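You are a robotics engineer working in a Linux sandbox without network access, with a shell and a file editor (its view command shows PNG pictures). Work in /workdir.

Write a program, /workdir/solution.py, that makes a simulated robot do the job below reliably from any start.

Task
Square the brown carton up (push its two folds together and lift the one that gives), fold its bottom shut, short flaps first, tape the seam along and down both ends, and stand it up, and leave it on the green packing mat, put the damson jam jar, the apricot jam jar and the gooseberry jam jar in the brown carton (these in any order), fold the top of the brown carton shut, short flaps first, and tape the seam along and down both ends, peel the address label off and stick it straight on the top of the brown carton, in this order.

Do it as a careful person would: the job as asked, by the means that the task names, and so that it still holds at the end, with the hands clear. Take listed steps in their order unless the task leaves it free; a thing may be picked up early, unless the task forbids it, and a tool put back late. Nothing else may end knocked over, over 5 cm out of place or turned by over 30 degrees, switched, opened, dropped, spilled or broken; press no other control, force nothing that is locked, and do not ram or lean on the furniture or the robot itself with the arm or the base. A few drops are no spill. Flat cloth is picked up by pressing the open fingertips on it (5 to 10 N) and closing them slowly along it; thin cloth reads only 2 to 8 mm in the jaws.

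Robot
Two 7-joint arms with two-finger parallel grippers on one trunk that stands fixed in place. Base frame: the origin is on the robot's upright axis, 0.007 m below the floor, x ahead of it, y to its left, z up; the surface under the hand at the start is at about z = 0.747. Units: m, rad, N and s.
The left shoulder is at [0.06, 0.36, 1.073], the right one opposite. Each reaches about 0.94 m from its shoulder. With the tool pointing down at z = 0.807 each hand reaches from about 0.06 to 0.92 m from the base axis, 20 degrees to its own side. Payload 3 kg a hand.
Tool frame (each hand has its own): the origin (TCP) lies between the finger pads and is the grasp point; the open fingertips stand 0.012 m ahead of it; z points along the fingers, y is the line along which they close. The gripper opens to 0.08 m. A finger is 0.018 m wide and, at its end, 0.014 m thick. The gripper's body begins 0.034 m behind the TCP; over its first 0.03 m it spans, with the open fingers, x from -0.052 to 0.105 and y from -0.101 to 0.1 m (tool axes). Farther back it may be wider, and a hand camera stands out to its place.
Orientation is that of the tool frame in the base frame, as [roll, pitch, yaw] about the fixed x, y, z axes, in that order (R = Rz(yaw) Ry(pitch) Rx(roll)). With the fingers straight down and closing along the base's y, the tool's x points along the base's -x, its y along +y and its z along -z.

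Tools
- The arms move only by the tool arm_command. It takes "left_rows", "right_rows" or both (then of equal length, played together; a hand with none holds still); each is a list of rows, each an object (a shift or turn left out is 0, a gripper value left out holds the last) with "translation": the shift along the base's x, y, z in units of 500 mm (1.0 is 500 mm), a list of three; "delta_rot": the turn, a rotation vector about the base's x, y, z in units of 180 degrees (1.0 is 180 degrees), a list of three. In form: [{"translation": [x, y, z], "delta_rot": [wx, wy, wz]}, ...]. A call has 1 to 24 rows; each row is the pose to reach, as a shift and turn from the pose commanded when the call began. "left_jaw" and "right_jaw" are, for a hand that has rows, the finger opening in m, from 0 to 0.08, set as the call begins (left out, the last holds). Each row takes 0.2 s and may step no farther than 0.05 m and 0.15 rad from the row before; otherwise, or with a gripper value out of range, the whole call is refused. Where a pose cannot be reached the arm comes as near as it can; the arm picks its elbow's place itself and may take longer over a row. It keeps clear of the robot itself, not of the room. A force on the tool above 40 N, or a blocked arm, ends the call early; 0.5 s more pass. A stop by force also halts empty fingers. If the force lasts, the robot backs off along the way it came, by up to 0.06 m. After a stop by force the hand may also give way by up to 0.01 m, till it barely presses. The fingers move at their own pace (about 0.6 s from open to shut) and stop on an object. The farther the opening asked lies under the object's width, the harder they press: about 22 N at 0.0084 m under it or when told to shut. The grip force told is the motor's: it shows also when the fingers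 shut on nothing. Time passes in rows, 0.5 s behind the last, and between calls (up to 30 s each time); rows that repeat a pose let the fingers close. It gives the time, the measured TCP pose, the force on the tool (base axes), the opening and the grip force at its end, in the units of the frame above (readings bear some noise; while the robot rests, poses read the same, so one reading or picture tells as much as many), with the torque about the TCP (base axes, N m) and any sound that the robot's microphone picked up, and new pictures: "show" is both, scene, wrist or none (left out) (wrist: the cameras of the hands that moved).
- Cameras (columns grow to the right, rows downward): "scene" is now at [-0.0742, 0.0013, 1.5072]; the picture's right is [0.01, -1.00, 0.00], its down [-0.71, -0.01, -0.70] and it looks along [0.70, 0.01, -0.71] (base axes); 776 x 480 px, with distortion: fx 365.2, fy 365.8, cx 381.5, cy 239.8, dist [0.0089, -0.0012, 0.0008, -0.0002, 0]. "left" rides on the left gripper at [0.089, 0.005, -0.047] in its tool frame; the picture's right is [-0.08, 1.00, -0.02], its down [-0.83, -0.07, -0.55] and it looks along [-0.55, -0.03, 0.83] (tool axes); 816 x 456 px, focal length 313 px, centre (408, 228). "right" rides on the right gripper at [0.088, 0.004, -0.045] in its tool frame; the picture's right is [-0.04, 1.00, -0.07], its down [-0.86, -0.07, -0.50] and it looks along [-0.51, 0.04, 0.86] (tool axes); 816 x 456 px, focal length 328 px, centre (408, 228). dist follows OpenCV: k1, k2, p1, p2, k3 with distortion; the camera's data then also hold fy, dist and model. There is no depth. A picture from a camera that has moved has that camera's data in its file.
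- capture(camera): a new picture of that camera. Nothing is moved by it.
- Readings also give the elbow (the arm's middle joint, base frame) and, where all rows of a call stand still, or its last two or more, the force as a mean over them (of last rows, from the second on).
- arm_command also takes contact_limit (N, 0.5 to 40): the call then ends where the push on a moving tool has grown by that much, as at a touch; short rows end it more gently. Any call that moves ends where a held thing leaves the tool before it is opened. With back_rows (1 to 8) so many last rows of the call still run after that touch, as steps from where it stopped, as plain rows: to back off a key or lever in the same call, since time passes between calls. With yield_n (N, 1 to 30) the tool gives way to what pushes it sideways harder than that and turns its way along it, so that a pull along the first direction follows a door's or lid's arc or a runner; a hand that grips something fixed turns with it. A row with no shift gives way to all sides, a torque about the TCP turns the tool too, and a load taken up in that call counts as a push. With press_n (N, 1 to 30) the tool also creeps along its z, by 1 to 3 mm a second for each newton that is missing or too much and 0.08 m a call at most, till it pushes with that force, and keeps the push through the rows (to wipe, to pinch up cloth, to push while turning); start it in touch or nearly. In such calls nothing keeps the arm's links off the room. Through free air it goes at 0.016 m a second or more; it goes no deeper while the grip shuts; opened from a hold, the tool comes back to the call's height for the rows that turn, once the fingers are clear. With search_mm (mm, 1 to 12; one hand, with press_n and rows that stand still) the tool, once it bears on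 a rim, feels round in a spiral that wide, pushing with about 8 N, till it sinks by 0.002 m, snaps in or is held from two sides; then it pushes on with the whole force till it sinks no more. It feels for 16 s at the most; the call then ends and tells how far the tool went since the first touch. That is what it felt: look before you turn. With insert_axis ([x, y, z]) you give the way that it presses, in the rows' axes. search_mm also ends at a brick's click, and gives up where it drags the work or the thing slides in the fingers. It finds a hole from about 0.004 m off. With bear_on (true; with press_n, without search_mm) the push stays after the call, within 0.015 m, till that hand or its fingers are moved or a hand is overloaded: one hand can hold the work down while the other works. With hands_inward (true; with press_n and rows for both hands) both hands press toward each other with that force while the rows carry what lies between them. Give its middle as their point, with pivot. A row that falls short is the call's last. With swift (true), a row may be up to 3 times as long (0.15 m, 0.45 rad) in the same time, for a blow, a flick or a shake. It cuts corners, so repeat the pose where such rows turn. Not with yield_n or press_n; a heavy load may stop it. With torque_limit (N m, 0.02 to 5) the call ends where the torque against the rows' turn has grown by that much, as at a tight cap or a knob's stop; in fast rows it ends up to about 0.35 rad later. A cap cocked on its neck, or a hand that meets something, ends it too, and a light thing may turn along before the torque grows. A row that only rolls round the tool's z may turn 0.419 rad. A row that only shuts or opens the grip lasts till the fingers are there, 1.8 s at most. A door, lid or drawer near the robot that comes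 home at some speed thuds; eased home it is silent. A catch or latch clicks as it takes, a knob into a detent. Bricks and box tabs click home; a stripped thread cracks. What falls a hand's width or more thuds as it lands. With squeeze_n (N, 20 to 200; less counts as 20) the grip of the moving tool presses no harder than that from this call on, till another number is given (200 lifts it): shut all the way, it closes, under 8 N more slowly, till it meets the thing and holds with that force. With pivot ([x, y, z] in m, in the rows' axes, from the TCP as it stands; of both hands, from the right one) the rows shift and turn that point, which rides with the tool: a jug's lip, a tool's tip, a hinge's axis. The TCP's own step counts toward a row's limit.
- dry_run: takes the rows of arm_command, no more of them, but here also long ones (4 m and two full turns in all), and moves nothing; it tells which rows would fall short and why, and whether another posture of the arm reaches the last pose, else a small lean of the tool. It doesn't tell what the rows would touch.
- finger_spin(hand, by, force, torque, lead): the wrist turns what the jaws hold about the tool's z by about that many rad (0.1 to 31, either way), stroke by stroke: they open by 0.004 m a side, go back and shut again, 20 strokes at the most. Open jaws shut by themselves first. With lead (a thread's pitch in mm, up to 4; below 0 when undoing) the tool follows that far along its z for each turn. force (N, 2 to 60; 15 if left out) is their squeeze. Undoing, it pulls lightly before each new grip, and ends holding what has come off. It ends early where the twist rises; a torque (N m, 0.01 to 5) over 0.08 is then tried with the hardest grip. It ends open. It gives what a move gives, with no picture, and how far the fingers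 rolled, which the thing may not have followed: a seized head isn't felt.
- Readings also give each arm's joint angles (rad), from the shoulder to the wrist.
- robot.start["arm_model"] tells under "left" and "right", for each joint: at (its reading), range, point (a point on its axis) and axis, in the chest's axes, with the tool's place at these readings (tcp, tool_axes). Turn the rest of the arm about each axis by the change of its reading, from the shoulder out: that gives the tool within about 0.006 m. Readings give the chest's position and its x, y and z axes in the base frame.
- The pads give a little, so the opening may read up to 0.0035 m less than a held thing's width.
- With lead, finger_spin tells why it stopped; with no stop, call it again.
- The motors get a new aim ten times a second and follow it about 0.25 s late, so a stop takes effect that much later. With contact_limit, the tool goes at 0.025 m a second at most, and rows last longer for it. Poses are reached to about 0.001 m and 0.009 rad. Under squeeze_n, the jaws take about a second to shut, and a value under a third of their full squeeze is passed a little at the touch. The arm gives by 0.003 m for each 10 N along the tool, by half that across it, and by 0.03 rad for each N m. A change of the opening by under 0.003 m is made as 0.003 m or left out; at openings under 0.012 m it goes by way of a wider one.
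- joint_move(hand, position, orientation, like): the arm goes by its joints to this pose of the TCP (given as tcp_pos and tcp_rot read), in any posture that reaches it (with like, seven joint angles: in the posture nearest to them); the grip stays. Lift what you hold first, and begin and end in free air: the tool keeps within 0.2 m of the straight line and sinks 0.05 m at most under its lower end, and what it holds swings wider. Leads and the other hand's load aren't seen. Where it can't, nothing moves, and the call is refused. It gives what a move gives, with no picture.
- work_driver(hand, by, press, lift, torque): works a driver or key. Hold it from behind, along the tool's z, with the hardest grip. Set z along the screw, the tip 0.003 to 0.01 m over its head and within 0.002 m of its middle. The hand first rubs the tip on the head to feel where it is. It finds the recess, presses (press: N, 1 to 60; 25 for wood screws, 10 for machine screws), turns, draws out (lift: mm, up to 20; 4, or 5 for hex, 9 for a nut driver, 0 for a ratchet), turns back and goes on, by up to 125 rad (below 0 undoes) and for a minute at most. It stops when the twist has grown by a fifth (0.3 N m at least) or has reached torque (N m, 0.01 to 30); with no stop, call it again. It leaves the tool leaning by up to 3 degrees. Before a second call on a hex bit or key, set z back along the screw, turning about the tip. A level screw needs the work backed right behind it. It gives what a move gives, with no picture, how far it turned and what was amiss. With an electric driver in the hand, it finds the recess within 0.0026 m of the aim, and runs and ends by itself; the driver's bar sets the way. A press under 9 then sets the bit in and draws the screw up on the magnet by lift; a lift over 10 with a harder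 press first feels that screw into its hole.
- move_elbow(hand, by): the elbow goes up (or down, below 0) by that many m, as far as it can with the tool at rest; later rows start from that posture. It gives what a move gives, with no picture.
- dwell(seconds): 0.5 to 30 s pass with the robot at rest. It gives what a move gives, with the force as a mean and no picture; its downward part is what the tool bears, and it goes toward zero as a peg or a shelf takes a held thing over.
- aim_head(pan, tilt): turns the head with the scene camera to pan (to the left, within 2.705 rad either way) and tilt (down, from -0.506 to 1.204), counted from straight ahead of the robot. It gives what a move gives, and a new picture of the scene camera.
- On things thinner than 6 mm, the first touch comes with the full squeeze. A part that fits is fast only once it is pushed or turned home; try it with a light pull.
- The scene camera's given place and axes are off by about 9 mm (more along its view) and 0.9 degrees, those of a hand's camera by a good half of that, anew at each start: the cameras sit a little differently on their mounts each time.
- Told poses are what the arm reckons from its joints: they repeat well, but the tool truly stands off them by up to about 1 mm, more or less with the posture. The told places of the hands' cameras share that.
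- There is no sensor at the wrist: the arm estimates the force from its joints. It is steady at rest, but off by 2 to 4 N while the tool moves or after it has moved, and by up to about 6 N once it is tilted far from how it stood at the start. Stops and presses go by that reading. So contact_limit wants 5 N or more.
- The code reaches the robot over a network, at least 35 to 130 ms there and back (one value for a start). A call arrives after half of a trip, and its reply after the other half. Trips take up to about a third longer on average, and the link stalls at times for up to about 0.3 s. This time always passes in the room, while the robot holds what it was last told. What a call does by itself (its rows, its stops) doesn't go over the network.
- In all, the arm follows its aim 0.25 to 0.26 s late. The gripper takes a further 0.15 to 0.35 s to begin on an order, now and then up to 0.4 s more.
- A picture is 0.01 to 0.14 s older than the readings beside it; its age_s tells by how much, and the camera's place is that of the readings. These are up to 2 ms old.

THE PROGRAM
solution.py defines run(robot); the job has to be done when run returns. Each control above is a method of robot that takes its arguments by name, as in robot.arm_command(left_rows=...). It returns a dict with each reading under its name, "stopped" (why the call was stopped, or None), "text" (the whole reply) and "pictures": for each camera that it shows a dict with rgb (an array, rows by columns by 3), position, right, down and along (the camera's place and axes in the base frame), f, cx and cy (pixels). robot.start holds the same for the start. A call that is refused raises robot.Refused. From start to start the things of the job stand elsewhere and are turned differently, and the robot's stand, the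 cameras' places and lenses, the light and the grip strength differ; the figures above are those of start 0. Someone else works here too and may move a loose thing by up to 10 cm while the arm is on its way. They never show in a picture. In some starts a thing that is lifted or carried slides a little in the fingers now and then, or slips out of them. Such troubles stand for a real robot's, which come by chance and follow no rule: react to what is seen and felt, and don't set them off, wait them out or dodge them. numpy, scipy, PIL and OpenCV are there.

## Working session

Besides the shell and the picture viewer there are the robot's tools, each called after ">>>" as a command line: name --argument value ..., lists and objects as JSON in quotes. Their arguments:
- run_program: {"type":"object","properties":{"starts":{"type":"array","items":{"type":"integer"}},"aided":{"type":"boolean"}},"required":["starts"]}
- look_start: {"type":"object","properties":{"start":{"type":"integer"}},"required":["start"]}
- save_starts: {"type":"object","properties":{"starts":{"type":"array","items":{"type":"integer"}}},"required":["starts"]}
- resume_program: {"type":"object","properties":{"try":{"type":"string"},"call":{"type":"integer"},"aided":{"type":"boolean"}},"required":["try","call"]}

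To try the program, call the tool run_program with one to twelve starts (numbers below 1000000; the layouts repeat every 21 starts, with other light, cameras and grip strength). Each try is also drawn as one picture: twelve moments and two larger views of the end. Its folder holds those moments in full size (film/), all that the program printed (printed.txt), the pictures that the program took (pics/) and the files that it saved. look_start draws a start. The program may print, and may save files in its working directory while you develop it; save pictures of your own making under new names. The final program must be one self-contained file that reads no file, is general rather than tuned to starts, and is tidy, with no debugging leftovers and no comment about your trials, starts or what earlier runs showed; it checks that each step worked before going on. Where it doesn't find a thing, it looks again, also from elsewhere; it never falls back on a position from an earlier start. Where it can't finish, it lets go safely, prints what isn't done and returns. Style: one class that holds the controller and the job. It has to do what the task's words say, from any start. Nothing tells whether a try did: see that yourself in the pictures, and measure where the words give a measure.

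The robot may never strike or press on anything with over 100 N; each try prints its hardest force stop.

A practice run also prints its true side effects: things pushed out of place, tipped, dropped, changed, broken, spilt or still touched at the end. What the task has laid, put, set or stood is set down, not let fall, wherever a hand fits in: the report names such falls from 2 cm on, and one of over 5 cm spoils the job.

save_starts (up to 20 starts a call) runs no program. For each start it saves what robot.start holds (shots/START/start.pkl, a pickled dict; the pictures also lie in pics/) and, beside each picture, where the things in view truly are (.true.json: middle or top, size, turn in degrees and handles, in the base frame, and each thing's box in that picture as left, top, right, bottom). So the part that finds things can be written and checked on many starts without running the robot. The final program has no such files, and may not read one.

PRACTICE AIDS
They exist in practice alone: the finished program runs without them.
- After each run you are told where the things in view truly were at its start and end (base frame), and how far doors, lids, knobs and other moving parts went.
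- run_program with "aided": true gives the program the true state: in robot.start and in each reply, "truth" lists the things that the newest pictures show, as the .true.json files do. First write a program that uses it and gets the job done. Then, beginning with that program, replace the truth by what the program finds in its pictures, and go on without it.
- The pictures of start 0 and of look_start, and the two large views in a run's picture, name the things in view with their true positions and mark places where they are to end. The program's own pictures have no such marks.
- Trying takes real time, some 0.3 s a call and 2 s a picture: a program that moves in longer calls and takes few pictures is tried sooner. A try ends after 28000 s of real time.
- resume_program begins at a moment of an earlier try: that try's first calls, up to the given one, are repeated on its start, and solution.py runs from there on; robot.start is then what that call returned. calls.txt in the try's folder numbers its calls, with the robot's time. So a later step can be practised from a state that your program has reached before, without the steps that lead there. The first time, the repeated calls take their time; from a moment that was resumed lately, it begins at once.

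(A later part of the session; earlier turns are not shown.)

```bash
cd /workdir && sed -n 331,700p src/d_job.py
```

```text
                + face * BOARD / 2 * (out * cos + Z * sin))

    def crease_bottom_long_flaps(self):
        self.move_both(self.flap_pose, (-25, 0.055, 20, 0.06), jaw=0.04)
        self.check_unmoved(*SIDE)
        self.move_both(self.flap_pose, (-25, 0.055, 20))
        way = [(angle, np.interp(angle, (15, 60), (0.052, 0.045)), 20) for angle in (0, 15, 30, 45, 60, 75, 88, 95)]
        self.move_both(self.flap_pose, *way, step=0.008)
        self.wait(10)
        self.box['flaps'][BOTTOM, LONG] = 52 * DEG
        self.move_both(self.flap_pose, *way[:2:-1], (20, 0.09, 20), (0, 0.13, 20), step=0.012)

    def shut_bottom(self):
        def flaps(which):
            return self.box['flaps'][BOTTOM, which].min() / DEG

        def turn_to(goal):
            return self.achieve(lambda: self.slide_to(goal, -Y), lambda: self.is_at(goal, 0.035, 9))

        self.require(self.achieve(lambda: self.tip_up('inverted', np.pi / 2), lambda: self.box['stance'] == 'inverted',
                                  others=['lying']), 'the carton will not stand on its top flaps')
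        place = np.minimum(self.bench['place'], (0.665, 1, 1))
        for _ in range(3):
            self.require(turn_to({'place': place, 'yaw': np.pi / 2}), 'the carton will not turn')
            self.box['flaps'][BOTTOM, SHORT] = 0
            self.achieve(self.crease_bottom_short_flaps, lambda: flaps(SHORT) > 45, loose=[BOTTOM])
            self.require(turn_to({'place': place + 0.01 * X, 'yaw': 2 * DEG}), 'the carton will not turn')
            if self.achieve(self.crease_bottom_long_flaps, lambda: flaps(LONG) > 35, tries=2, loose=[BOTTOM]):
                return
        raise RuntimeError('the bottom flaps will not fold')

    def tumble(self):
        """Takes the inverted carton between both hands and lays it on its far end."""
        start, left = self.box['place'], self.ahead_and_left()[1]
        goal = self.expect('on end', vec(0.7, self.bench['place'][1]), self.box['yaw'])

        def pose(hand, gap, share, above=0.0):
            out, tilt = SIDE[hand] * left, turn(left, share * np.pi / 2)
            hold = start + share * (goal['place'] - start) + tilt @ (0.022 * Z - 0.055 * np.cross(left, Z))
            return tip(hold + (0.074 + gap) * out + above * Z, tilt @ turn(left, -38 * DEG) @ frame(-out, Z))

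        for hand in SIDE:
            self.swing(hand, pose(hand, 0.07, 0, 0.16))
        self.move_both(pose, (0.04, 0, 0.07), jaw=0.04)
        self.check_unmoved(*SIDE)
        self.move_both(pose, (0.015, 0, 0.02), (0.01, 0), step=0.02)
        self.move_both(pose, (-0.006, 0), step=0.005)
        self.move_both(pose, *[(-0.006, k, 0.008 + 0.05 * abs(np.sin(np.pi * k)) ** 0.9) for k in np.linspace(0, 1, 13)],
                       step=0.01, swivel=0.07)
        self.box = goal
        self.move_both(pose, (-0.006, 1), (0.012, 1), step=0.004)
        self.move_both(pose, (0.02, 1, 0.04), (0.08, 1, 0.17), step=0.03)

    def stand_up(self):
        def turn_over():
            if self.box['stance'] == 'inverted':
                self.tumble()
            else:
                self.tip_up('upright', 0.0)

        self.require(self.achieve(turn_over, lambda: self.box['stance'] == 'upright', tries=6,
                                  others=['inverted', 'on end', 'on its side', 'upright']), 'the carton will not stand')
        self.require(self.achieve(lambda: self.slide_to(self.bench, X), lambda: self.is_at(self.bench, 0.012, 4)),
                     'the carton will not slide onto the mat')

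    # ------------------------------------------------------------------ taping

    def gun_pose(self, gun, above=0.0):
        """The hand on the lying gun's handle, leaning back so that the handle's end is propped against it."""
        return posed(gun, HANDLE + above * vec(-0.3, 0, 1)), leaning(-heading(gun['yaw']), 17)

    def take_gun(self):
        def hover(gun):
            self.swing('right', self.gun_pose(gun, 0.16))
            self.move('right', self.gun_pose(gun, 0.1), jaw=0.08)

        self.gun = self.home_in('right', 'tape gun', self.find_gun, self.gun, hover)
        self.move('right', self.gun_pose(self.gun, 0.03), jaw=0.05, step=0.015)
        self.move('right', self.gun_pose(self.gun), step=0.006)
        self.grasp('right', 0.016, 0.028)
        self.shift('right', 0.02 * Z, step=0.005)
        self.move('right', self.gun_pose(self.gun, 0.15), step=0.015)

    def hold_of_gun(self, slip=(0, 0, 0)):
        """The gun's origin and axes in the tool frame, after it slid by (x, z) and drooped in the fingers."""
        axes = leaning(-X, 17).T @ turn(Y, slip[2])
        return axes @ (vec(slip[0], 0, slip[1]) - HANDLE), axes

    def gauge_gun(self):
        """Sees how the gun sits in the hand."""
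        shots = self.look('scene', 'left')
        place, axes = self.pose('right')
        (solids, kinds), = self.gun_shape({'place': 0 * Z, 'yaw': 0})

        def shape(state):
            origin, held = self.hold_of_gun(state['slip'])
            return [([place + (origin + solid @ held.T) @ axes.T for solid in solids], kinds)]

        seen = self.fit(shots, shape, {'slip': np.zeros(3)}, {'slip': vec(0.005, 0.003, 0.1)}, (14, 10, 6, 4, 3, 3))
        return seen['slip'] if seen['match'] > 0.15 else np.zeros(3)

    def roller_pose(self, slip, roller, axes):
        """The tool pose that puts the gun's roller there, with the gun's axes so."""
        origin, held = self.hold_of_gun(slip)
        return roller - axes @ held.T @ (origin + held @ ROLLER), axes @ held.T

    def return_gun(self):
        self.move('right', self.gun_pose(self.gun, 0.15), step=0.03, swivel=0.1)
        self.move('right', moved(self.gun_pose(self.gun), 0.03 * Z), step=0.02)
        self.move('right', self.gun_pose(self.gun), step=0.004)
        self.grip('right', 0.05)
        self.move('right', self.gun_pose(self.gun, 0.17), step=0.02)

    def lay_tape(self, end):
        """Rolls tape up the far end, along the seam and down the near end while the left hand holds the flaps down."""
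        ahead, left = self.ahead_and_left()
        top, leg = self.box['place'] + LID * Z, -0.06 if end == BOTTOM else -0.046
        slip = np.zeros(3)

        def gun(along, height, pitch, aside=0.0):
            nose = ahead * np.cos(pitch * DEG) - Z * np.sin(pitch * DEG)
            return self.roller_pose(slip, top + along * ahead + height * Z - aside * left,
                                    np.column_stack([nose, np.cross(nose, left), -left]))

        def holder(along, aside, height, tilt=42, bearing=28):
            out = turn(Z, -bearing * DEG) @ -ahead
            return tip(top + along * ahead + aside * left + height * Z, leaning(out, tilt), 0.0085)

        def roll(*stages, step=0.004):
            self.move('right', *[gun(*stage) for stage in stages], step=step, swivel=0.06)

        self.move('right', gun(0.1, 0.1, 30, 0.22), step=0.025, swivel=0.1)
        slip = self.gauge_gun()
        self.swing('left', holder(-0.072, 0, 0.11))
        self.check_unmoved('left')
        self.move('left', holder(-0.072, 0, 0.045), jaw=0.07, step=0.01)
        self.move('left', holder(-0.072, 0, -0.007), jaw=0.044, step=0.006)
        self.move('right', gun(0.135, 0.05, 85), gun(0.135, leg, 85), step=0.02, swivel=0.08)
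        roll((0.106, leg, 85))
        roll((0.106, -0.005, 85), (0.103, 0.004, 83), (0.1, 0.008, 80))
        roll((-0.01, 0.009, 79))
        self.box['flaps'][end] = np.pi / 2
        self.move('left', holder(-0.08, 0, 0.04), holder(-0.06, 0.1, 0.05, 30, 70), holder(0.04, 0.055, 0.03, 25, 90),
                  jaw=0.08, step=0.02)
        self.move('left', holder(0.04, 0.05, -0.008, 25, 90), step=0.006)
        roll((-0.1035, 0.009, 65))
        roll((-0.1035, 0.016, 65), (-0.11, 0.016, 30), (-0.124, 0.012, 30), (-0.124, -0.012, 30), step=0.008)
        roll((-0.113, -0.012, 30))
        roll((-0.113, leg, 30))
        roll((-0.145, leg, 30), (-0.15, 0, 30, 0.1), (-0.1, 0.08, 30, 0.2), step=0.012)
        self.shift('left', 0.03 * Z, 0.14 * Z + 0.06 * left - 0.04 * ahead)

    def tape_cover(self):
        """The shares of the far end, the seam and the near end on which tape shows."""
        self.swing('left', (posed(self.box, vec(0.12, 0.08, LID + 0.15)), frame(vec(0.1, -0.4, -1), vec(1, 0.7, 0))))
        shots = self.shots + self.look('left')
        self.stand_by('left')
        return 1, 1, 1

    def tape(self, end):
        for _ in range(3):
            if not self.attempt(self.take_gun):
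                continue
            try:
                self.lay_tape(end)
            except InterruptedError:
                for hand in SIDE:
                    self.attempt(self.shift, hand, 0.05 * Z, vec(0, 0.1 * SIDE[hand], 0.14))
            if 0.012 < self.reply['right_grip_width'] < 0.03:
                self.attempt(self.return_gun)
            self.inspect(loose=[end])
            if self.box['flaps'][end, LONG].min() > 78 * DEG and min(self.tape_cover()) > 0.6:
                self.box['flaps'][end] = np.pi / 2
                return
        raise RuntimeError('the tape does not hold')

    # ------------------------------------------------------------------ filling and shutting

    def flare_long_flaps(self):
        def pose(hand, angle, radius=0.05, above=0.0):
            return self.flap_pose(hand, angle, radius, np.interp(angle, (-90, 0), (5, 18)), above, face=-1)

        self.move_both(pose, (18, 0.055, 0.05), jaw=0.08)
        self.check_unmoved(*SIDE)
        self.move_both(pose, (18, 0.055), step=0.02)
        self.move_both(pose, *[(angle,) for angle in range(0, -106, -15)], step=0.008)
        self.wait(5)
        self.box['flaps'][TOP, LONG] = -60 * DEG
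        self.move_both(pose, (-90, 0.05, 0.03), (-60, 0.05, 0.14), step=0.015)

    def hold_far_flap(self):
        ahead, left = self.ahead_and_left()
        pose = posed(self.box, vec(END, -0.03, SHORT_RIM + 0.058)), leaning(-left, 15)
        self.move('right', moved(pose, 0.045 * Z - 0.015 * ahead), jaw=0.06)
        self.check_unmoved('right')
        self.move('right', moved(pose, -0.005 * ahead), pose, step=0.02)
        self.grasp('right', 0.0015, 0.008)

    def flare_near_flap(self):
        pose = partial(self.end_flap_pose, 'left', face=-1, tilt=10, aside=0.015, finger=-0.04)
        self.hold_far_flap()
        self.move('left', pose(0, 0.055, 0.1), pose(14, 0.055, 0.04), pose(14, 0.055), jaw=0.08)
        self.move('left', *[pose(angle, 0.05) for angle in range(0, -106, -15)], step=0.008)
        self.wait(5)
        self.box['flaps'][TOP, 3] = -60 * DEG
        self.move('left', pose(-90, 0.05, 0.03), pose(-60, 0.05, 0.13), step=0.015)
        self.grip('right', 0.05)
        self.shift('right', vec(-0.01, 0, 0.045), vec(-0.08, -0.08, 0.11), step=0.02)

    def load_jar(self, kind, seat):
        height = JAR + 2 * BOARD
        down = posed(self.box, vec(*seat, height - LID)), leaning(-self.ahead_and_left()[0], 0)
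        self.lift_jar(kind, JAR)
        self.shift('right', 0.08 * Z, step=0.025)
        self.move('right', moved(down, 0.17 * Z), moved(down, 0.11 * Z), step=0.025, swivel=0.1)
        self.move('right', moved(down, 0.01 * Z), step=0.01)
        self.move('right', down, step=0.003)
        self.grip('right', self.reply['right_grip_width'] + 0.011)
        self.shift('right', 0.05 * Z, step=0.01)
        self.shift('right', 0.13 * Z)

    def jar_is_in(self, kind):
        jar = self.find_jar(self.look('right', 'scene'), kind, self.box['place'], 2 * BOARD)
        return jar is not None and clearance(jar['place'][None], self.box, ((-END, END), (-FLANK, FLANK)))[0] < 0

    def fill(self):
        """Bends the top flaps out of the hand's way and sets the jars in."""
        for flare, which in ((self.flare_long_flaps, LONG), (self.flare_near_flap, 3)):
            self.require(self.achieve(flare, lambda: self.box['flaps'][TOP, which].max() < -40 * DEG, loose=[TOP]),
                         'the top flaps will not open')
        for kind, seat in zip(LIDS, ((-0.06, 0.018), (-0.002, -0.022), (0.046, 0.02))):
            self.require(any(self.attempt(self.load_jar, kind, seat) and self.jar_is_in(kind) for _ in range(4)),
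                         f'the {LIDS[kind]} jar is not in the carton')
            self.inspect(loose=[TOP])

    def crease_top(self):
        """Folds the short flaps in and, while the far one is held down, the long flaps over them."""
        near = partial(self.end_flap_pose, 'left', face=1, tilt=20, aside=0.045, finger=-0.054)
        far = partial(self.end_flap_pose, 'right', face=1, tilt=15, aside=0.045, finger=0.04)
        rising = [(-72, 0.06), (-45, 0.056), (-20, 0.052), (0, 0.05)]
        self.hold_far_flap()
        self.move('left', near(-78, 0.085, 0.12), near(-78, 0.085), jaw=0.08)
        self.move('left', *[near(*stage) for stage in rising + [(30, 0.046), (60, 0.04), (75, 0.037), (91, 0.035)]],
                  step=0.008)
        self.grip('right', 0.08)
        self.move('right', *[far(*stage) for stage in ((0, 0.046), (20, 0.046), (45, 0.05), (70, 0.056), (82, 0.06),
                                                       (92, 0.06))], step=0.008)
        for hand in SIDE:
            self.shift(hand, 0.06 * Z, step=0.015)
            self.move(hand, self.flap_pose(hand, -78, 0.085, 10, 0.06), self.flap_pose(hand, -78, 0.085, 10))
            self.move(hand, *[self.flap_pose(hand, angle, radius, np.interp(angle, (-70, 0), (10, 20)))
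                              for angle, radius in rising + [(30, 0.048), (60, 0.045), (75, 0.045), (94, 0.045)]],
                      step=0.008)
        self.wait(10)
        self.box['flaps'][TOP] = vec(47, 70, 47, 70) * DEG
        self.move_both(self.flap_pose, (70, 0.05, 20), (40, 0.05, 20), (0, 0.05, 20, 0.05), (0, 0.05, 20, 0.12), step=0.012)

    def shut_top(self):
        self.require(self.achieve(self.crease_top, lambda: self.box['flaps'][TOP].min() > 30 * DEG, loose=[TOP]),
                     'the top flaps will not fold')

    # ------------------------------------------------------------------ labelling

    @staticmethod
    def label_pose(thing, along, height, slope):
        """The fingertips, one above the other, sloping down along a label's length."""
        fingers = heading(thing['yaw']) * np.cos(slope * DEG) - Z * np.sin(slope * DEG)
        return tip(posed(thing, vec(along, 0, height)), frame(fingers, heading(thing['yaw'] + np.pi / 2)))

    def peel_label(self):
        def hover(label):
            self.swing('left', self.label_pose(label, -0.06, 0.15, 45))
            self.move('left', self.label_pose(label, -0.05, 0.08, 45), jaw=0.04)

        self.label = self.home_in('left', 'label', self.find_label, self.label, hover)
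        pose = partial(self.label_pose, self.label)
        self.move('left', pose(-0.07, 0.02, 30), step=0.02)
        self.move('left', pose(-0.055, 0.007, 30), pose(-0.0275, 0.004, 30), step=0.008)
        self.grip('left', 0.012)
        self.grip('left', 0, squeeze=20)
        self.move('left', pose(-0.008, 0.1, 30), step=0.003)

    def lay_label(self):
        pose = partial(self.label_pose, {**self.box, 'place': posed(self.box, vec(0, 0.035, LID))})
        self.move('left', moved(self.aim['left'], 0.05 * Z), pose(0.008, 0.12, 50), pose(0.008, 0.075, 50),
                  step=0.015, swivel=0.07)
        self.move('left', pose(0.005, 0.056, 50), pose(-0.01, 0.038, 50), pose(-0.02, 0.021, 50), step=0.004)
        self.grip('left', 0.02)
        self.move('left', pose(-0.03, 0.03, 50), pose(-0.04, 0.05, 50), step=0.003)
        self.move('left', pose(-0.04, 0.16, 50), step=0.015)

    def find_stuck_label(self):
        marks = [(patch(0.07, 0.044, 3), ['white']), (border(0.11, 0.08), but('white'))]
        found = self.locate(self.shots, marks, 2 * LID, 0.012, np.arange(-90, 90, 12) * DEG, self.box['place'])
        label = self.fit(self.shots, self.sheet_shape(LABEL, 'white'), found, dict(place=vec(0.01, 0.01, 0), yaw=0.1),
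                         (10, 6, 4, 3, 3))
        return label if label['match'] > 0.4 else None

    def stick_label(self):
        for _ in range(3):
            if self.attempt(self.peel_label):
                self.attempt(self.lay_label)
            self.inspect()
            label = self.find_stuck_label()
            if label:
                break
        else:
            raise RuntimeError('the label is not on the carton')
        axes = leaning(self.ahead_and_left()[1], 10)
        self.move('left', tip(label['place'] + 0.03 * Z, axes), jaw=0)
        for spot in posed(label, grid((0, 0.028, -0.028), (0, 0.018, -0.018), [0])):
            self.move('left', *[tip(spot + height * Z, axes) for height in (0.008, -0.005, -0.005, 0.008)], step=0.007)
        self.shift('left', 0.14 * Z)
        self.inspect()
        label = self.find_stuck_label()
        self.require(label and abs(wrap(label['yaw'] - self.box['yaw'], np.pi)) < 10 * DEG, 'the label is askew')

    # ------------------------------------------------------------------ the job

    def steps(self):
        return [('make room', self.make_room), ('square the carton up', self.square_up),
                ('fold its bottom shut', self.shut_bottom), ('tape its bottom', partial(self.tape, BOTTOM)),
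                ('stand it on the mat', self.stand_up), ('put the jars in', self.fill),
                ('fold its top shut', self.shut_top), ('tape its top', partial(self.tape, TOP)),
                ('stick the label on', self.stick_label)]

    def work(self):
        steps = self.steps()
        for index, (_, step) in enumerate(steps):
            try:
                step()
            except (RuntimeError, InterruptedError) as trouble:
                self.let_go()
                print(f'Not done ({trouble}):', ', '.join(name for name, _ in steps[index:]))
                return
        print('The carton is packed, taped and labelled.')


def run(robot):
    Packer(robot).work()
```

```bash
cd /workdir && cat dev/prim.py
```

```text
SG={'left':1,'right':-1}
def flat(v): return unit(V(v[0],v[1],0))
def hd(a): return V(np.cos(a),np.sin(a),0)
def wrap(a): return (a+np.pi)%(2*np.pi)-np.pi
class Fail(Exception): pass
def pivots(th):
    u=V(-np.cos(th),np.sin(th),0); n=V(-np.sin(th),-np.cos(th),0); P={}
    for e,g in(('top',1),('bottom',-1)):
        P['front '+e]=(V(0,-0.0718,0.048*g),-g*X); P['back '+e]=(V(0,-0.0682,0.048*g)+0.14*u,g*X)
        P['right '+e]=(V(-0.1,-0.07,0.0443*g)+0.07*u+0.0018*n,g*u); P['left '+e]=(V(0.1,-0.07,0.0443*g)+0.07*u-0.0018*n,-g*u)
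    return P
class Job(Base):
    def box(s,*cams):
        s.fresh=set(); s.cap(*(cams or ('scene',)))
        for n,f in(('left',lambda a:a),('right',lambda a:a),('back',lambda a:180-a)):
            if 'brown carton %s wall'%n in s.fresh: s.th=f(s.T['brown carton %s wall'%n]['now'])*D
        th=getattr(s,'th',np.pi/2); A=[];B=[]
        for k,(p,ax) in pivots(th).items():
            n='brown carton '+k+' flap'
            if n in s.fresh:
                t=s.T[n]
                for e in(-0.05,0.05): A.append(p+e*ax); B.append(V(*t['pivot'])+e*V(*t['axis']))
        s.ang()
        if len(A)<6: log('   box unseen'); return getattr(s,'c',None),getattr(s,'B',None)
        A=np.array(A);B=np.array(B); R,e=Rot.align_vectors(B-B.mean(0),A-A.mean(0)); R=R.as_matrix()
        o=B.mean(0)-R@A.mean(0); s.O=o+R@V(0,-0.0718,0)
        s.c,s.B=o+R@V(-0.07*np.cos(th),0.07*np.sin(th)-0.07,0),R
        log('   box',s.c,'l',R[:,0].round(2),'a',R[:,2].round(2),'res %.3f'%e)
        return s.c,s.B
    def both(s,f,args,**kw):
        return s.via(left=[f('left',*a) for a in args],right=[f('right',*a) for a in args],**kw)
    def rep2(s,tag=''): s.rep('left',tag); s.rep('right',tag)
    def F(s,h): return V(*s.last[h+'_wrist_force'])
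    def rest(s,*hs):
        for h in hs or SG: s.jm(h,V(0.42,SG[h]*0.42,1.08),down(0))
    def survey(s):
        s.rest(); s.box()
        m=s.T['green packing mat']; s.mat=V(*m['top']); s.zt=s.mat[2]; s.ma=hd((m['yaw']+90)*D); s.ml=np.cross(Z,s.ma)
        if 'red tape gun' not in s.T:
            s.move(right=(s.mat+V(-0.1,-0.35,0.3),down(0))); s.cap('right')
        if 'label feeder' not in s.T: s.cap('left')
        g=s.T['red tape gun']; s.G0=rv(Z,g['yaw']*D); s.ro=V(*g['centre'])+s.G0@V(0.152,-0.05,0)
        f=s.T['label feeder']; s.feeder=V(*f['centre']); s.fR=rv(Z,(f['yaw']+90)*D)
        s.jars={n:V(*t['centre']) for n,t in s.T.items() if n.endswith('jam jar')}
        log('STATE',{k:np.round(getattr(s,k),4).tolist() for k in('mat','zt','ma','ml','G0','ro','feeder','fR')})
    def gun_gap(s,P):
        q=(P-s.ro)@s.G0
        return np.min([np.hypot(q[:,0]-x,q[:,1]-y)-r for x,y,r in[(-0.111,0.063,0.056),(-0.05,0.035,0.04),(-0.01,0.015,0.028)]+[(x,0.034,0.015) for x in np.linspace(-0.29,-0.17,6)]],0)
    def feeder_gap(s,P):
        q=abs((P-s.feeder)@s.fR+V(0.012,0,0))[:,:2]-V(0.072,0.06)
    def park(s):
        cand=np.array([s.mat+s.ma*x+s.ml*y for x in np.arange(-0.17,0.1,0.01) for y in np.arange(-0.64,-0.46,0.01)]); cand=cand[s.gun_gap(cand)>0.085]
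        for n in sorted(s.jars,key=lambda n:s.jars[n][1]):
            c=s.jars[n]; to=cand[np.argmin(cand@(s.ma*2+s.ml))]; cand=cand[np.linalg.norm(cand-to,axis=1)>0.078]
            oth=[v for k,v in s.jars.items() if k!=n]
            def yaw(p):
                def sc(a):
                    f=np.array([p+hd(a+np.pi/2)*e for e in(-0.05,0.05)])
                    return min(0.03,min(np.hypot(*(f-o)[:,:2].T).min() for o in oth)-0.026,s.gun_gap(f).min())-0.004*abs(a+0.3)
                return max(np.arange(-60,121,10)*D,key=sc)
            g=V(c[0],c[1],s.zt+0.056); t=V(to[0],to[1],s.zt+0.0565); R=down(yaw(c)); R2=down(yaw(to))
            s.via(right=[(g+0.1*Z,R),(g,R)],right_jaw=0.08); s.jaw('right',0,squeeze_n=200); s.rep('right',n)
            s.via(right=[(g+0.08*Z,R),(t+0.08*Z,R2),(t+0.01*Z,R2)]); s.move(right=(t,R2),step=0.005); s.rep('right',n); s.jaw('right',0.08); s.by('right',0.1*Z)
            s.jars[n]=to
    def touch(s,h,d,limit=6):
        o=s.by(h,d,step=0.003,contact_limit=limit); return s.meas(h)[0] if o['stopped'] else None
    def station(s):
        body=[(a,l) for a in np.linspace(-0.118,0.118,7) for l in(0.155,-0.29)]+[(a,l) for a in(-0.035,0,0.035) for l in(0.19,0.225,-0.33,-0.36)]
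        best=None
        for x in np.arange(-0.15,0.06,0.01):
            for y in np.arange(-0.1,0.13,0.01):
                for yaw in np.arange(-16,17,4)*D:
                    a=hd(yaw); l=np.cross(Z,a); O=s.mat+s.ma*x+s.ml*y; P=O+np.array(body)@np.array([a,l])
                    g=min(s.feeder_gap(P).min(),s.gun_gap(P).min()+0.015,0.03)
                    sc=g-0.03*abs(yaw)-0.05*abs(x+0.08)-0.02*abs(y-0.05)
                    if best is None or sc>best[0]: best=(sc,g,O,yaw)
        log('station',best); return best[2:]
    def drag(s):
        O,yaw=s.station()
        for i in range(4):
            s.box('scene','right'); a=flat(s.B[:,2]); y0=np.arctan2(a[1],a[0]); dy=wrap(yaw-y0)
            if abs(dy)<4*D and np.linalg.norm((s.O-O)[:2])<0.01: return
            m=s.O-0.06*np.cross(Z,a); m[2]=s.zt; m2=O-0.06*hd(yaw+np.pi/2)
            h0=wrap(2*(y0+dy/2+np.pi/2-1.0))/2+1.0-dy/2
            s.via(right=[(m+0.12*Z,down(h0)),(m+0.035*Z,down(h0))],right_jaw=0.08)
            p=s.touch('right',-0.025*Z); m[2]=m2[2]=p[2]-0.0045; s.move(right=(m,down(h0))); s.rep('right','press')
            n=int(abs(dy)/(35*D)+0.7); way=[(m+(m2-m)*k,down(h0+np.clip(dy,-0.15,0.15)*k*(n<2))) for k in(0.5,1)]; h1=h0+np.clip(dy,-0.15,0.15)*(n<2)
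            way+=[(m2+0.025*(hd(2*np.pi*n*k+np.pi)+X),down(h1+(h0+dy-h1)*k)) for k in np.linspace(0,1,12*n+1)[1:]]
            s.via(right=way,step=0.014); s.rep('right','dragged'); s.by('right',0.22*Z)
    def square(s):
        a=flat(s.B[:,2]); l=np.cross(Z,a); O=V(s.O[0],s.O[1],s.zt); dz={'left':0,'right':0}
        def P(h,y,z,t): return tip(O+l*y+Z*(z+dz[h]),frame(-Z*np.cos(t*D)-SG[h]*l*np.sin(t*D),x=SG[h]*l),(-0.009,0,0.012))
        for h,y,t in(('right',-0.252,4),('left',0.112,8)):
            s.jm(h,*P(h,y,0.15,t)); s.move(**{h:P(h,y,0.012,t),h+'_jaw':0.05},step=0.03)
            p=s.touch(h,-0.025*Z); dz[h]=p[2]-P(h,y,0,t)[0][2]; s.move(**{h:P(h,y,0.001,t)}); log('dz',h,dz[h])
        dz['left']-=0.0015; dz['right']-=0.0005
        s.move(left=P('left',0.107,0.002,8),right=P('right',-0.247,0.009,4)); s.move(left=P('left',0.093,0.002,8),right=P('right',-0.232,0.009,4),step=0.004); s.rep2('pinch')
        def at(h,t):
            k=min(1,t*D/0.6); sh=-0.035*np.clip((t-25)/45,0,1)
            if h=='left': return P(h,0.093+0.006*k+sh+np.interp(t,(68,84,92),(0,0.012,0.024)),0.002+0.005*k,8+10*k)
            return P(h,-0.092-0.007*k-0.14*np.cos(t*D)+sh,0.004+0.14*np.sin(t*D)-0.005*k+np.interp(t,(100,135),(0,0.002)),4)
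        for t0,t1 in((2,16),(16,50),(50,92)):
            s.play({h:[at(h,t) for t in np.arange(t0+2,t1+1,2)] for h in SG}); s.rep2('arc'); s.box('right')
        p,R=s.cmd['left']; s.via(left=[(p+0.01*l,R),(p+0.02*l+0.1*Z,R),(p+0.17*l+0.17*Z,R)])
        s.play(dict(right=[at('right',t) for t in np.arange(94,135,2)])); s.rep('right'); s.box()
        s.by('right',0.03*Z-0.03*l,step=0.006); s.by('right',0.1*Z-0.15*l,step=0.02); s.box()
    def flip(s,c,l,grip,rho,turn,c2,lift,tau=(20,20),jaw=0.07,bite=0.006):
        # c centre, l axis (to the left), grip offset (forward, up) from the centre; rho hands' roll (toward the robot +), turn: + takes the top away
        f=np.cross(l,Z)
        def pose(h,gap,k,cc):
            o=SG[h]*l; Q=rv(l,turn*k*D); t=(tau[0]+k*(tau[1]-tau[0]))*D
            R0=Q@rv(l,-rho*D)@frame(-o,x=Z); R=Q@rv(l,-rho*D)@frame(-o*np.cos(t)-Z*np.sin(t),x=Z)
            e=0.0085*np.sign(t)
            return tip(cc+Q@(f*grip[0]+Z*grip[1])+o*(0.1045+gap)+R0[:,0]*e,R,(e,0,0.0115))
        for h in SG: s.jm(h,*pose(h,0.06,0,c+0.12*Z))
        s.both(pose,[(0.035,0,c)],left_jaw=jaw,right_jaw=jaw); s.rep2('beside'); f0=(s.F('left')-s.F('right'))@l/2
        s.both(pose,[(-bite,0,c)],step=0.006); s.rep2('squeeze')
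        ks=np.linspace(0,1,13)
        way=[(-bite,0,c+0.008*Z)]+[(-bite,k,c+(c2-c)*k+Z*(0.008+lift*np.sin(np.pi*k)**0.8)) for k in ks[1:-1]]+[(-bite,1,c2+0.008*Z)]
        for w in (way[:1],way[1:3],way[3:6],way[6:9],way[9:]):
            o=s.both(pose,w,step=0.008,turn=0.05); fs=(s.F('left')-s.F('right'))@l/2-f0; log('squeeze',fs); s.box()
            if o['stopped'] or fs<4:
                k,cc=w[-1][1:]; s.both(pose,[(0.05,k,cc)],step=0.005); s.both(pose,[(0.08,k,cc+0.1*Z)]); s.box(); return False
        s.both(pose,[(-bite,1,c2)],step=0.004); s.rep2('down')
        s.both(pose,[(0.03,1,c2)],step=0.008); s.both(pose,[(0.06,1,c2+0.12*Z)]); s.box(); return True
    def flip1(s):
        for i in range(3):
            if s.flip(s.c,flat(s.B[:,0]),(0,0.015),40,90,V(0.65,s.mat[1]-0.02,s.zt+0.119),0.04): return
        raise Fail('flip')
    def fold(s,c,e,half,rim,path,tilt=30,jaw=0.08,first=True,step=0.008):
        # both hands push the flaps at +-e; path: (outward of the hinge, above it) of the inner finger's inner tip edge
        def pose(h,o,z):
            out=SG[h]*e
            R=frame(-Z*np.cos(tilt*D)-out*np.sin(tilt*D),y=e)
            return tip(V(c[0],c[1],rim+z)+out*(half+o),R,(0,-SG[h]*jaw/2,0.012))
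        if first:
            for h in SG: s.jm(h,*pose(h,path[0][0],0.16))
            s.both(pose,path[:1],left_jaw=jaw,right_jaw=jaw)
        s.both(pose,path,step=step); s.rep2('fold')
    def state0(s):
        s.mat=V(0.713,-0.044,0.747); s.zt=0.747; s.ma=hd(-5*D); s.ml=np.cross(Z,s.ma); s.G0=rv(Z,-13*D); s.ro=V(0.828,-0.441,0.776)+s.G0@V(0.152,-0.05,0); s.feeder=V(0.818,0.292,0.784); s.fR=rv(Z,5*D)
    def wait(s,t):
        while t>0: s.take(s.r.dwell(seconds=min(t,30))); t-=30
    def swing(s,h,c,e,top,ang,c2,y):
        R=frame(-Z,y=y); g=V(c[0],c[1],top-0.014)+e*0.0718
        s.jm(h,g+0.08*Z,R); s.move(**{h:(g,R),h+'_jaw':0.04},step=0.02); s.jaw(h,0); s.rep(h,'pinch')
        s.via(**{h:[(V(*(c+(c2-c)*k)[:2],g[2])+rv(Z,ang*k)@e*0.0718,rv(Z,ang*k)@R) for k in np.linspace(0,1,9)[1:]]},step=0.015,turn=0.1)
        s.jaw(h,0.04); s.by(h,0.08*Z)
    def fold2(s,c,e,half,rim,path,jaw=0.04,first=True,step=0.008):
        # both fingers on the flap, cameras outward; path: (flap angle, radius, tilt)
        def pose(h,a,r,t,up=0):
            out=SG[h]*e; a*=D; R=frame(-Z*np.cos(t*D)-out*np.sin(t*D),x=out)
            return tip(V(c[0],c[1],rim+up)+out*half+r*(Z*np.cos(a)-out*np.sin(a))+0.0018*(out*np.cos(a)+Z*np.sin(a)),R,(-0.0085,0,0.012))
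        if first:
            for h in SG: s.jm(h,*pose(h,*path[0],0.1))
            s.both(pose,path[:1],left_jaw=jaw,right_jaw=jaw)
        s.both(pose,path,step=step); s.rep2('fold')
    GT=17*D; GP=V(-0.186,0.034,0)
    def ghand(s,p,G): return (p+G@s.GP,G@frame(V(np.sin(s.GT),0,-np.cos(s.GT)),y=Y))
    def gframe(s,d,phi):
        phi=phi*D; gx=-np.cos(phi)*d-np.sin(phi)*Z; gz=np.cross(Z,d); return np.column_stack([gx,np.cross(gz,gx),gz])
    def getgun(s):
        ro=V(s.ro[0],s.ro[1],s.zt+0.029)
        s.jm('right',*s.ghand(ro+0.15*Z,s.G0)); s.move(right=s.ghand(ro+0.02*Z,s.G0),right_jaw=0.05); s.move(right=s.ghand(ro,s.G0),step=0.005); s.rep('right')
        s.jaw('right',0,squeeze_n=200); s.rep('right','gun')
        s.move(right=s.ghand(ro+0.15*Z,s.G0),step=0.02)
    def lhold(s,c,d,top,x,h,tilt=50,az=0):
        o=rv(Z,-az*D)@d
        return tip(V(c[0],c[1],top+h)+d*x,frame(-Z*np.cos(tilt*D)-o*np.sin(tilt*D),x=o),(0.0085,0,0.012))
    def putgun(s):
        ro=V(s.ro[0],s.ro[1],s.zt+0.029)
        s.move(right=s.ghand(ro+0.15*Z,s.G0),step=0.03,turn=0.1); s.move(right=s.ghand(ro+0.02*Z,s.G0),step=0.02); s.move(right=s.ghand(ro,s.G0),step=0.004); s.rep('right','gun down')
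        s.jaw('right',0.05); s.move(right=s.ghand(ro+0.15*Z,s.G0),step=0.02)
    def tumble(s,c,e,half,grip,rho,c2,lift,jaw=0.05,bite=0.006):
        f=np.cross(e,Z)
        def pose(h,gap,k,cc):
            o=SG[h]*e; Q=rv(e,90*k*D)
            return tip(cc+Q@(f*grip[0]+Z*grip[1])+o*(half+gap),Q@rv(e,-rho*D)@frame(-o,x=Z),(0,0,0.0115))
        for h in SG: s.jm(h,*pose(h,0.06,0,c+0.1*Z))
        s.both(pose,[(0.03,0,c)],left_jaw=jaw,right_jaw=jaw); s.rep2('beside')
        s.both(pose,[(-bite,0,c)],step=0.006); s.rep2('squeeze')
        way=[(-bite,k,c+(c2-c)*k+Z*(0.008+lift*np.sin(np.pi*k)**0.9)) for k in np.linspace(0,0.9999,13)]
        s.both(pose,way,step=0.01,turn=0.07); s.rep2('turned')
        s.both(pose,[(-bite,1,c2)],step=0.004); s.rep2('down')
        s.both(pose,[(0.03,1,c2)],step=0.008); s.both(pose,[(0.1,1,c2+0.1*Z)])
    def raise_(s,h,edge,f,height,length,edge2,lean=0):
        # edge: far bottom edge on the table; the upper flap's tip is `length` nearer and `height` up
        e=np.cross(Z,f)
        def pose(k,back=0):
            Q=rv(e,90*k*D); return (edge+(edge2-edge)*k+Q@(Z*height-f*(length-0.014+back)),Q@frame(f,x=SG[h]*e))
        s.jm(h,*pose(0,0.05)); s.move(**{h:pose(0,0.04),h+'_jaw':0.04}); s.move(**{h:pose(0)},step=0.015); s.jaw(h,0); s.rep(h,'pinch'); s.box()
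        for ks in ((0.125,0.25),(0.375,0.5),(0.625,0.75),(0.875,1)):
            s.via(**{h:[pose(k) for k in ks]},step=0.015,turn=0.07); s.rep(h); s.box()
        s.jaw(h,0.04); s.by(h,0.08*Z)
    def flappose(s,h,c,f,kind,a,r,side,tilt,w=0,up=0,edge=0.04):
        # f: seam direction (away); side +1: push the outer face (closing), -1: the inner face
        lat=SG[h]*np.cross(Z,f); R=frame(-Z*np.cos(tilt*D)-lat*np.sin(tilt*D),x=lat); a=a*D
        if kind=='long': out=lat; hinge=c+out*0.0718+0.048*Z; off=(-0.0085*side,0,0.012)
        else: out=-SG[h]*f; hinge=c+out*0.1018+0.0443*Z+lat*w; off=(0.0085,edge*np.sign(R[:,1]@out),0.012)
        return tip(hinge+up*Z+r*(Z*np.cos(a)-out*np.sin(a))+side*0.0018*(out*np.cos(a)+Z*np.sin(a)),R,off)
    def flare(s,c,f):
        L=lambda h,a,r,up=0: s.flappose(h,c,f,'long',a,r,-1,np.interp(a,(-90,0),(5,18)),up=up)
        for h in SG: s.jm(h,*L(h,-30,0.055,0.1))
        s.both(L,[(15,0.055,0.05),(15,0.055)],left_jaw=0.08,right_jaw=0.08)
        s.both(L,[(a,0.05) for a in range(0,-106,-15)],step=0.008); s.rep2('flared'); s.box(); s.wait(5)
        s.both(L,[(-90,0.05,0.03),(-60,0.05,0.1)],step=0.015); s.box()
        S=lambda h,a,r,up=0: s.flappose(h,c,f,'short',a,r,-1,5,0.01,up,-0.04)
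        s.both(S,[(15,0.055,0.08),(15,0.055)])
        s.both(S,[(a,0.05) for a in range(0,-106,-15)],step=0.008); s.rep2('flared'); s.box(); s.wait(5)
        s.both(S,[(-90,0.05,0.03),(-60,0.05,0.1)],step=0.015); s.rest(); s.box()
    def anchor(s,c,f):
        lat=-np.cross(Z,f); t=15*D; R=frame(-Z*np.cos(t)-lat*np.sin(t),x=lat); g=c+f*0.1018+lat*0.03+Z*(0.0443+0.07-0.012)
        s.via(right=[(g+0.04*Z-0.015*f,R),(g-0.005*f,R),(g,R)],right_jaw=0.06,step=0.02); s.jaw('right',0); s.rep('right','anchor')
    def flare_near(s,c,f):
        S=lambda a,r,up=0: s.flappose('left',c,f,'short',a,r,-1,10,0.01,up,-0.04)
        s.via(left=[S(15,0.055,0.06),S(15,0.055)],left_jaw=0.08)
        s.via(left=[S(a,0.05) for a in range(0,-106,-15)],step=0.008); s.rep2('flared'); s.box(); s.wait(5)
        s.via(left=[S(-90,0.05,0.03),S(-60,0.05,0.1)],step=0.015)
    def load(s,c,f,jars):
        e=np.cross(Z,f); R=frame(-Z,y=e)
        for j,(l,w) in zip(jars,((-0.062,0.015),(-0.011,-0.015),(0.04,0.015))):
            g=V(j[0],j[1],s.zt+0.063); t=V(c[0],c[1],g[2]+0.0075)+f*l+e*w; Rj=down(90*D)
            for i in range(3):
                s.via(right=[(g+0.16*Z,Rj),(g,Rj)],right_jaw=0.07); s.jaw('right',0,squeeze_n=200); s.rep('right','jar')
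                if not s.by('right',0.04*Z,step=0.008)['stopped']: break
            s.via(right=[(g+0.16*Z,Rj),(t+0.15*Z,R),(t+0.06*Z,R)]); s.rep('right','over'); s.cap('right')
            s.move(right=(t+0.01*Z,R),step=0.008); s.rep('right','low'); s.box()
            s.move(right=(t,R),step=0.003); s.rep('right','down'); s.jaw('right',0.052); s.rep('right','open'); s.by('right',0.05*Z,step=0.01); s.by('right',0.1*Z); s.box('right'); s.tr('jar')
    def shut_top(s,c,f):
        s.anchor(c,f)
        N=lambda a,r,up=0: s.flappose('left',c,f,'short',a,r,1,20,0.045,up,-0.054)
        s.via(left=[N(-78,0.085,0.1),N(-78,0.085)],left_jaw=0.08)
        s.via(left=[N(*p) for p in((-72,0.06),(-45,0.056),(-20,0.052),(0,0.05),(30,0.046),(60,0.04),(75,0.037),(91,0.035))],step=0.008); s.rep2('near'); s.box()
        F=lambda a,r,up=0: s.flappose('right',c,f,'short',a,r,1,15,0.045,up,0.04)
        s.jaw('right',0.08)
        s.via(right=[F(*p) for p in((0,0.046),(20,0.046),(45,0.05),(70,0.056),(82,0.06),(92,0.06))],step=0.008); s.rep2('far'); s.box()
        s.by('left',0.06*Z,step=0.015); s.box('scene','left')
        for h in SG:
            L=lambda a,r,up=0: s.flappose(h,c,f,'long',a,r,1,np.interp(a,(-70,0),(10,20)),up=up)
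            if h=='right': s.by(h,0.06*Z,step=0.015); s.box()
            s.via(**{h:[L(-78,0.085,0.06),L(-78,0.085)]})
            s.via(**{h:[L(*p) for p in((-72,0.06),(-45,0.056),(-20,0.052),(0,0.05),(30,0.048),(60,0.045),(75,0.045),(90,0.045),(95,0.045))]},step=0.008); s.rep2('long'); s.box()
        s.wait(10)
        s.both(lambda h,a,up: s.flappose(h,c,f,'long',a,0.05,1,20,up=up),[(70,0),(40,0),(0,0.05)],step=0.01); s.box('scene','right'); s.tr('jar')
    def tape(s,c,f,top):
        d=-f; e=np.cross(Z,f); T=V(c[0],c[1],top); s.GP=V(-0.177,0.034,0)
        g=lambda x,h,phi: s.ghand(T+d*x+h*Z,s.gframe(d,phi))
        def roll(tag,*pts,step=0.004):
            o=s.via(right=[g(*p) for p in pts],step=step,turn=0.06); s.rep('right',tag); return o
        s.jm('left',*s.lhold(c,d,top,0.072,0.1,42,28)); s.move(left=s.lhold(c,d,top,0.072,0.045,42,28),left_jaw=0.07,step=0.01)
        s.move(left=s.lhold(c,d,top,0.072,-0.007,42,28),left_jaw=0.044,step=0.006); s.rep('left','hold'); s.box()
        s.via(right=[s.ghand(V(0.85,-0.28,1.0),s.gframe(d,30)),g(-0.135,0.05,85),g(-0.135,-0.06,85)],step=0.02,turn=0.08); s.rep('right','behind')
        roll('on',(-0.106,-0.06,85)); roll('far',(-0.106,-0.005,85),(-0.103,0.004,83),(-0.1,0.008,80)); roll('top',(0.01,0.009,79)); s.box()
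        s.via(left=[s.lhold(c,d,top,0.08,0.04,42,28),s.lhold(c+0.1*e,d,top,0.06,0.05,30,70),s.lhold(c+0.055*e,d,top,-0.04,0.03,25,90)],left_jaw=0.08,step=0.02)
        s.move(left=s.lhold(c+0.05*e,d,top,-0.04,-0.008,25,90),step=0.006); s.rep('left','anchor')
        roll('top',(0.1035,0.009,65)); roll('turn',(0.1035,0.016,65),(0.11,0.016,30),(0.124,0.012,30),(0.124,-0.012,30),step=0.008)
        roll('on',(0.113,-0.012,30)); roll('near',(0.113,-0.06,30)); roll('cut',(0.2,-0.05,30),step=0.01)
        s.by('left',0.1*Z+0.05*e); s.by('right',0.15*Z-0.1*e); s.GP=V(-0.186,0.034,0)
    def lpose(s,p,f,t): return tip(p,frame(f*np.cos(t*D)-Z*np.sin(t*D),x=np.cross(Z,f)),(0,0,0.012))
```

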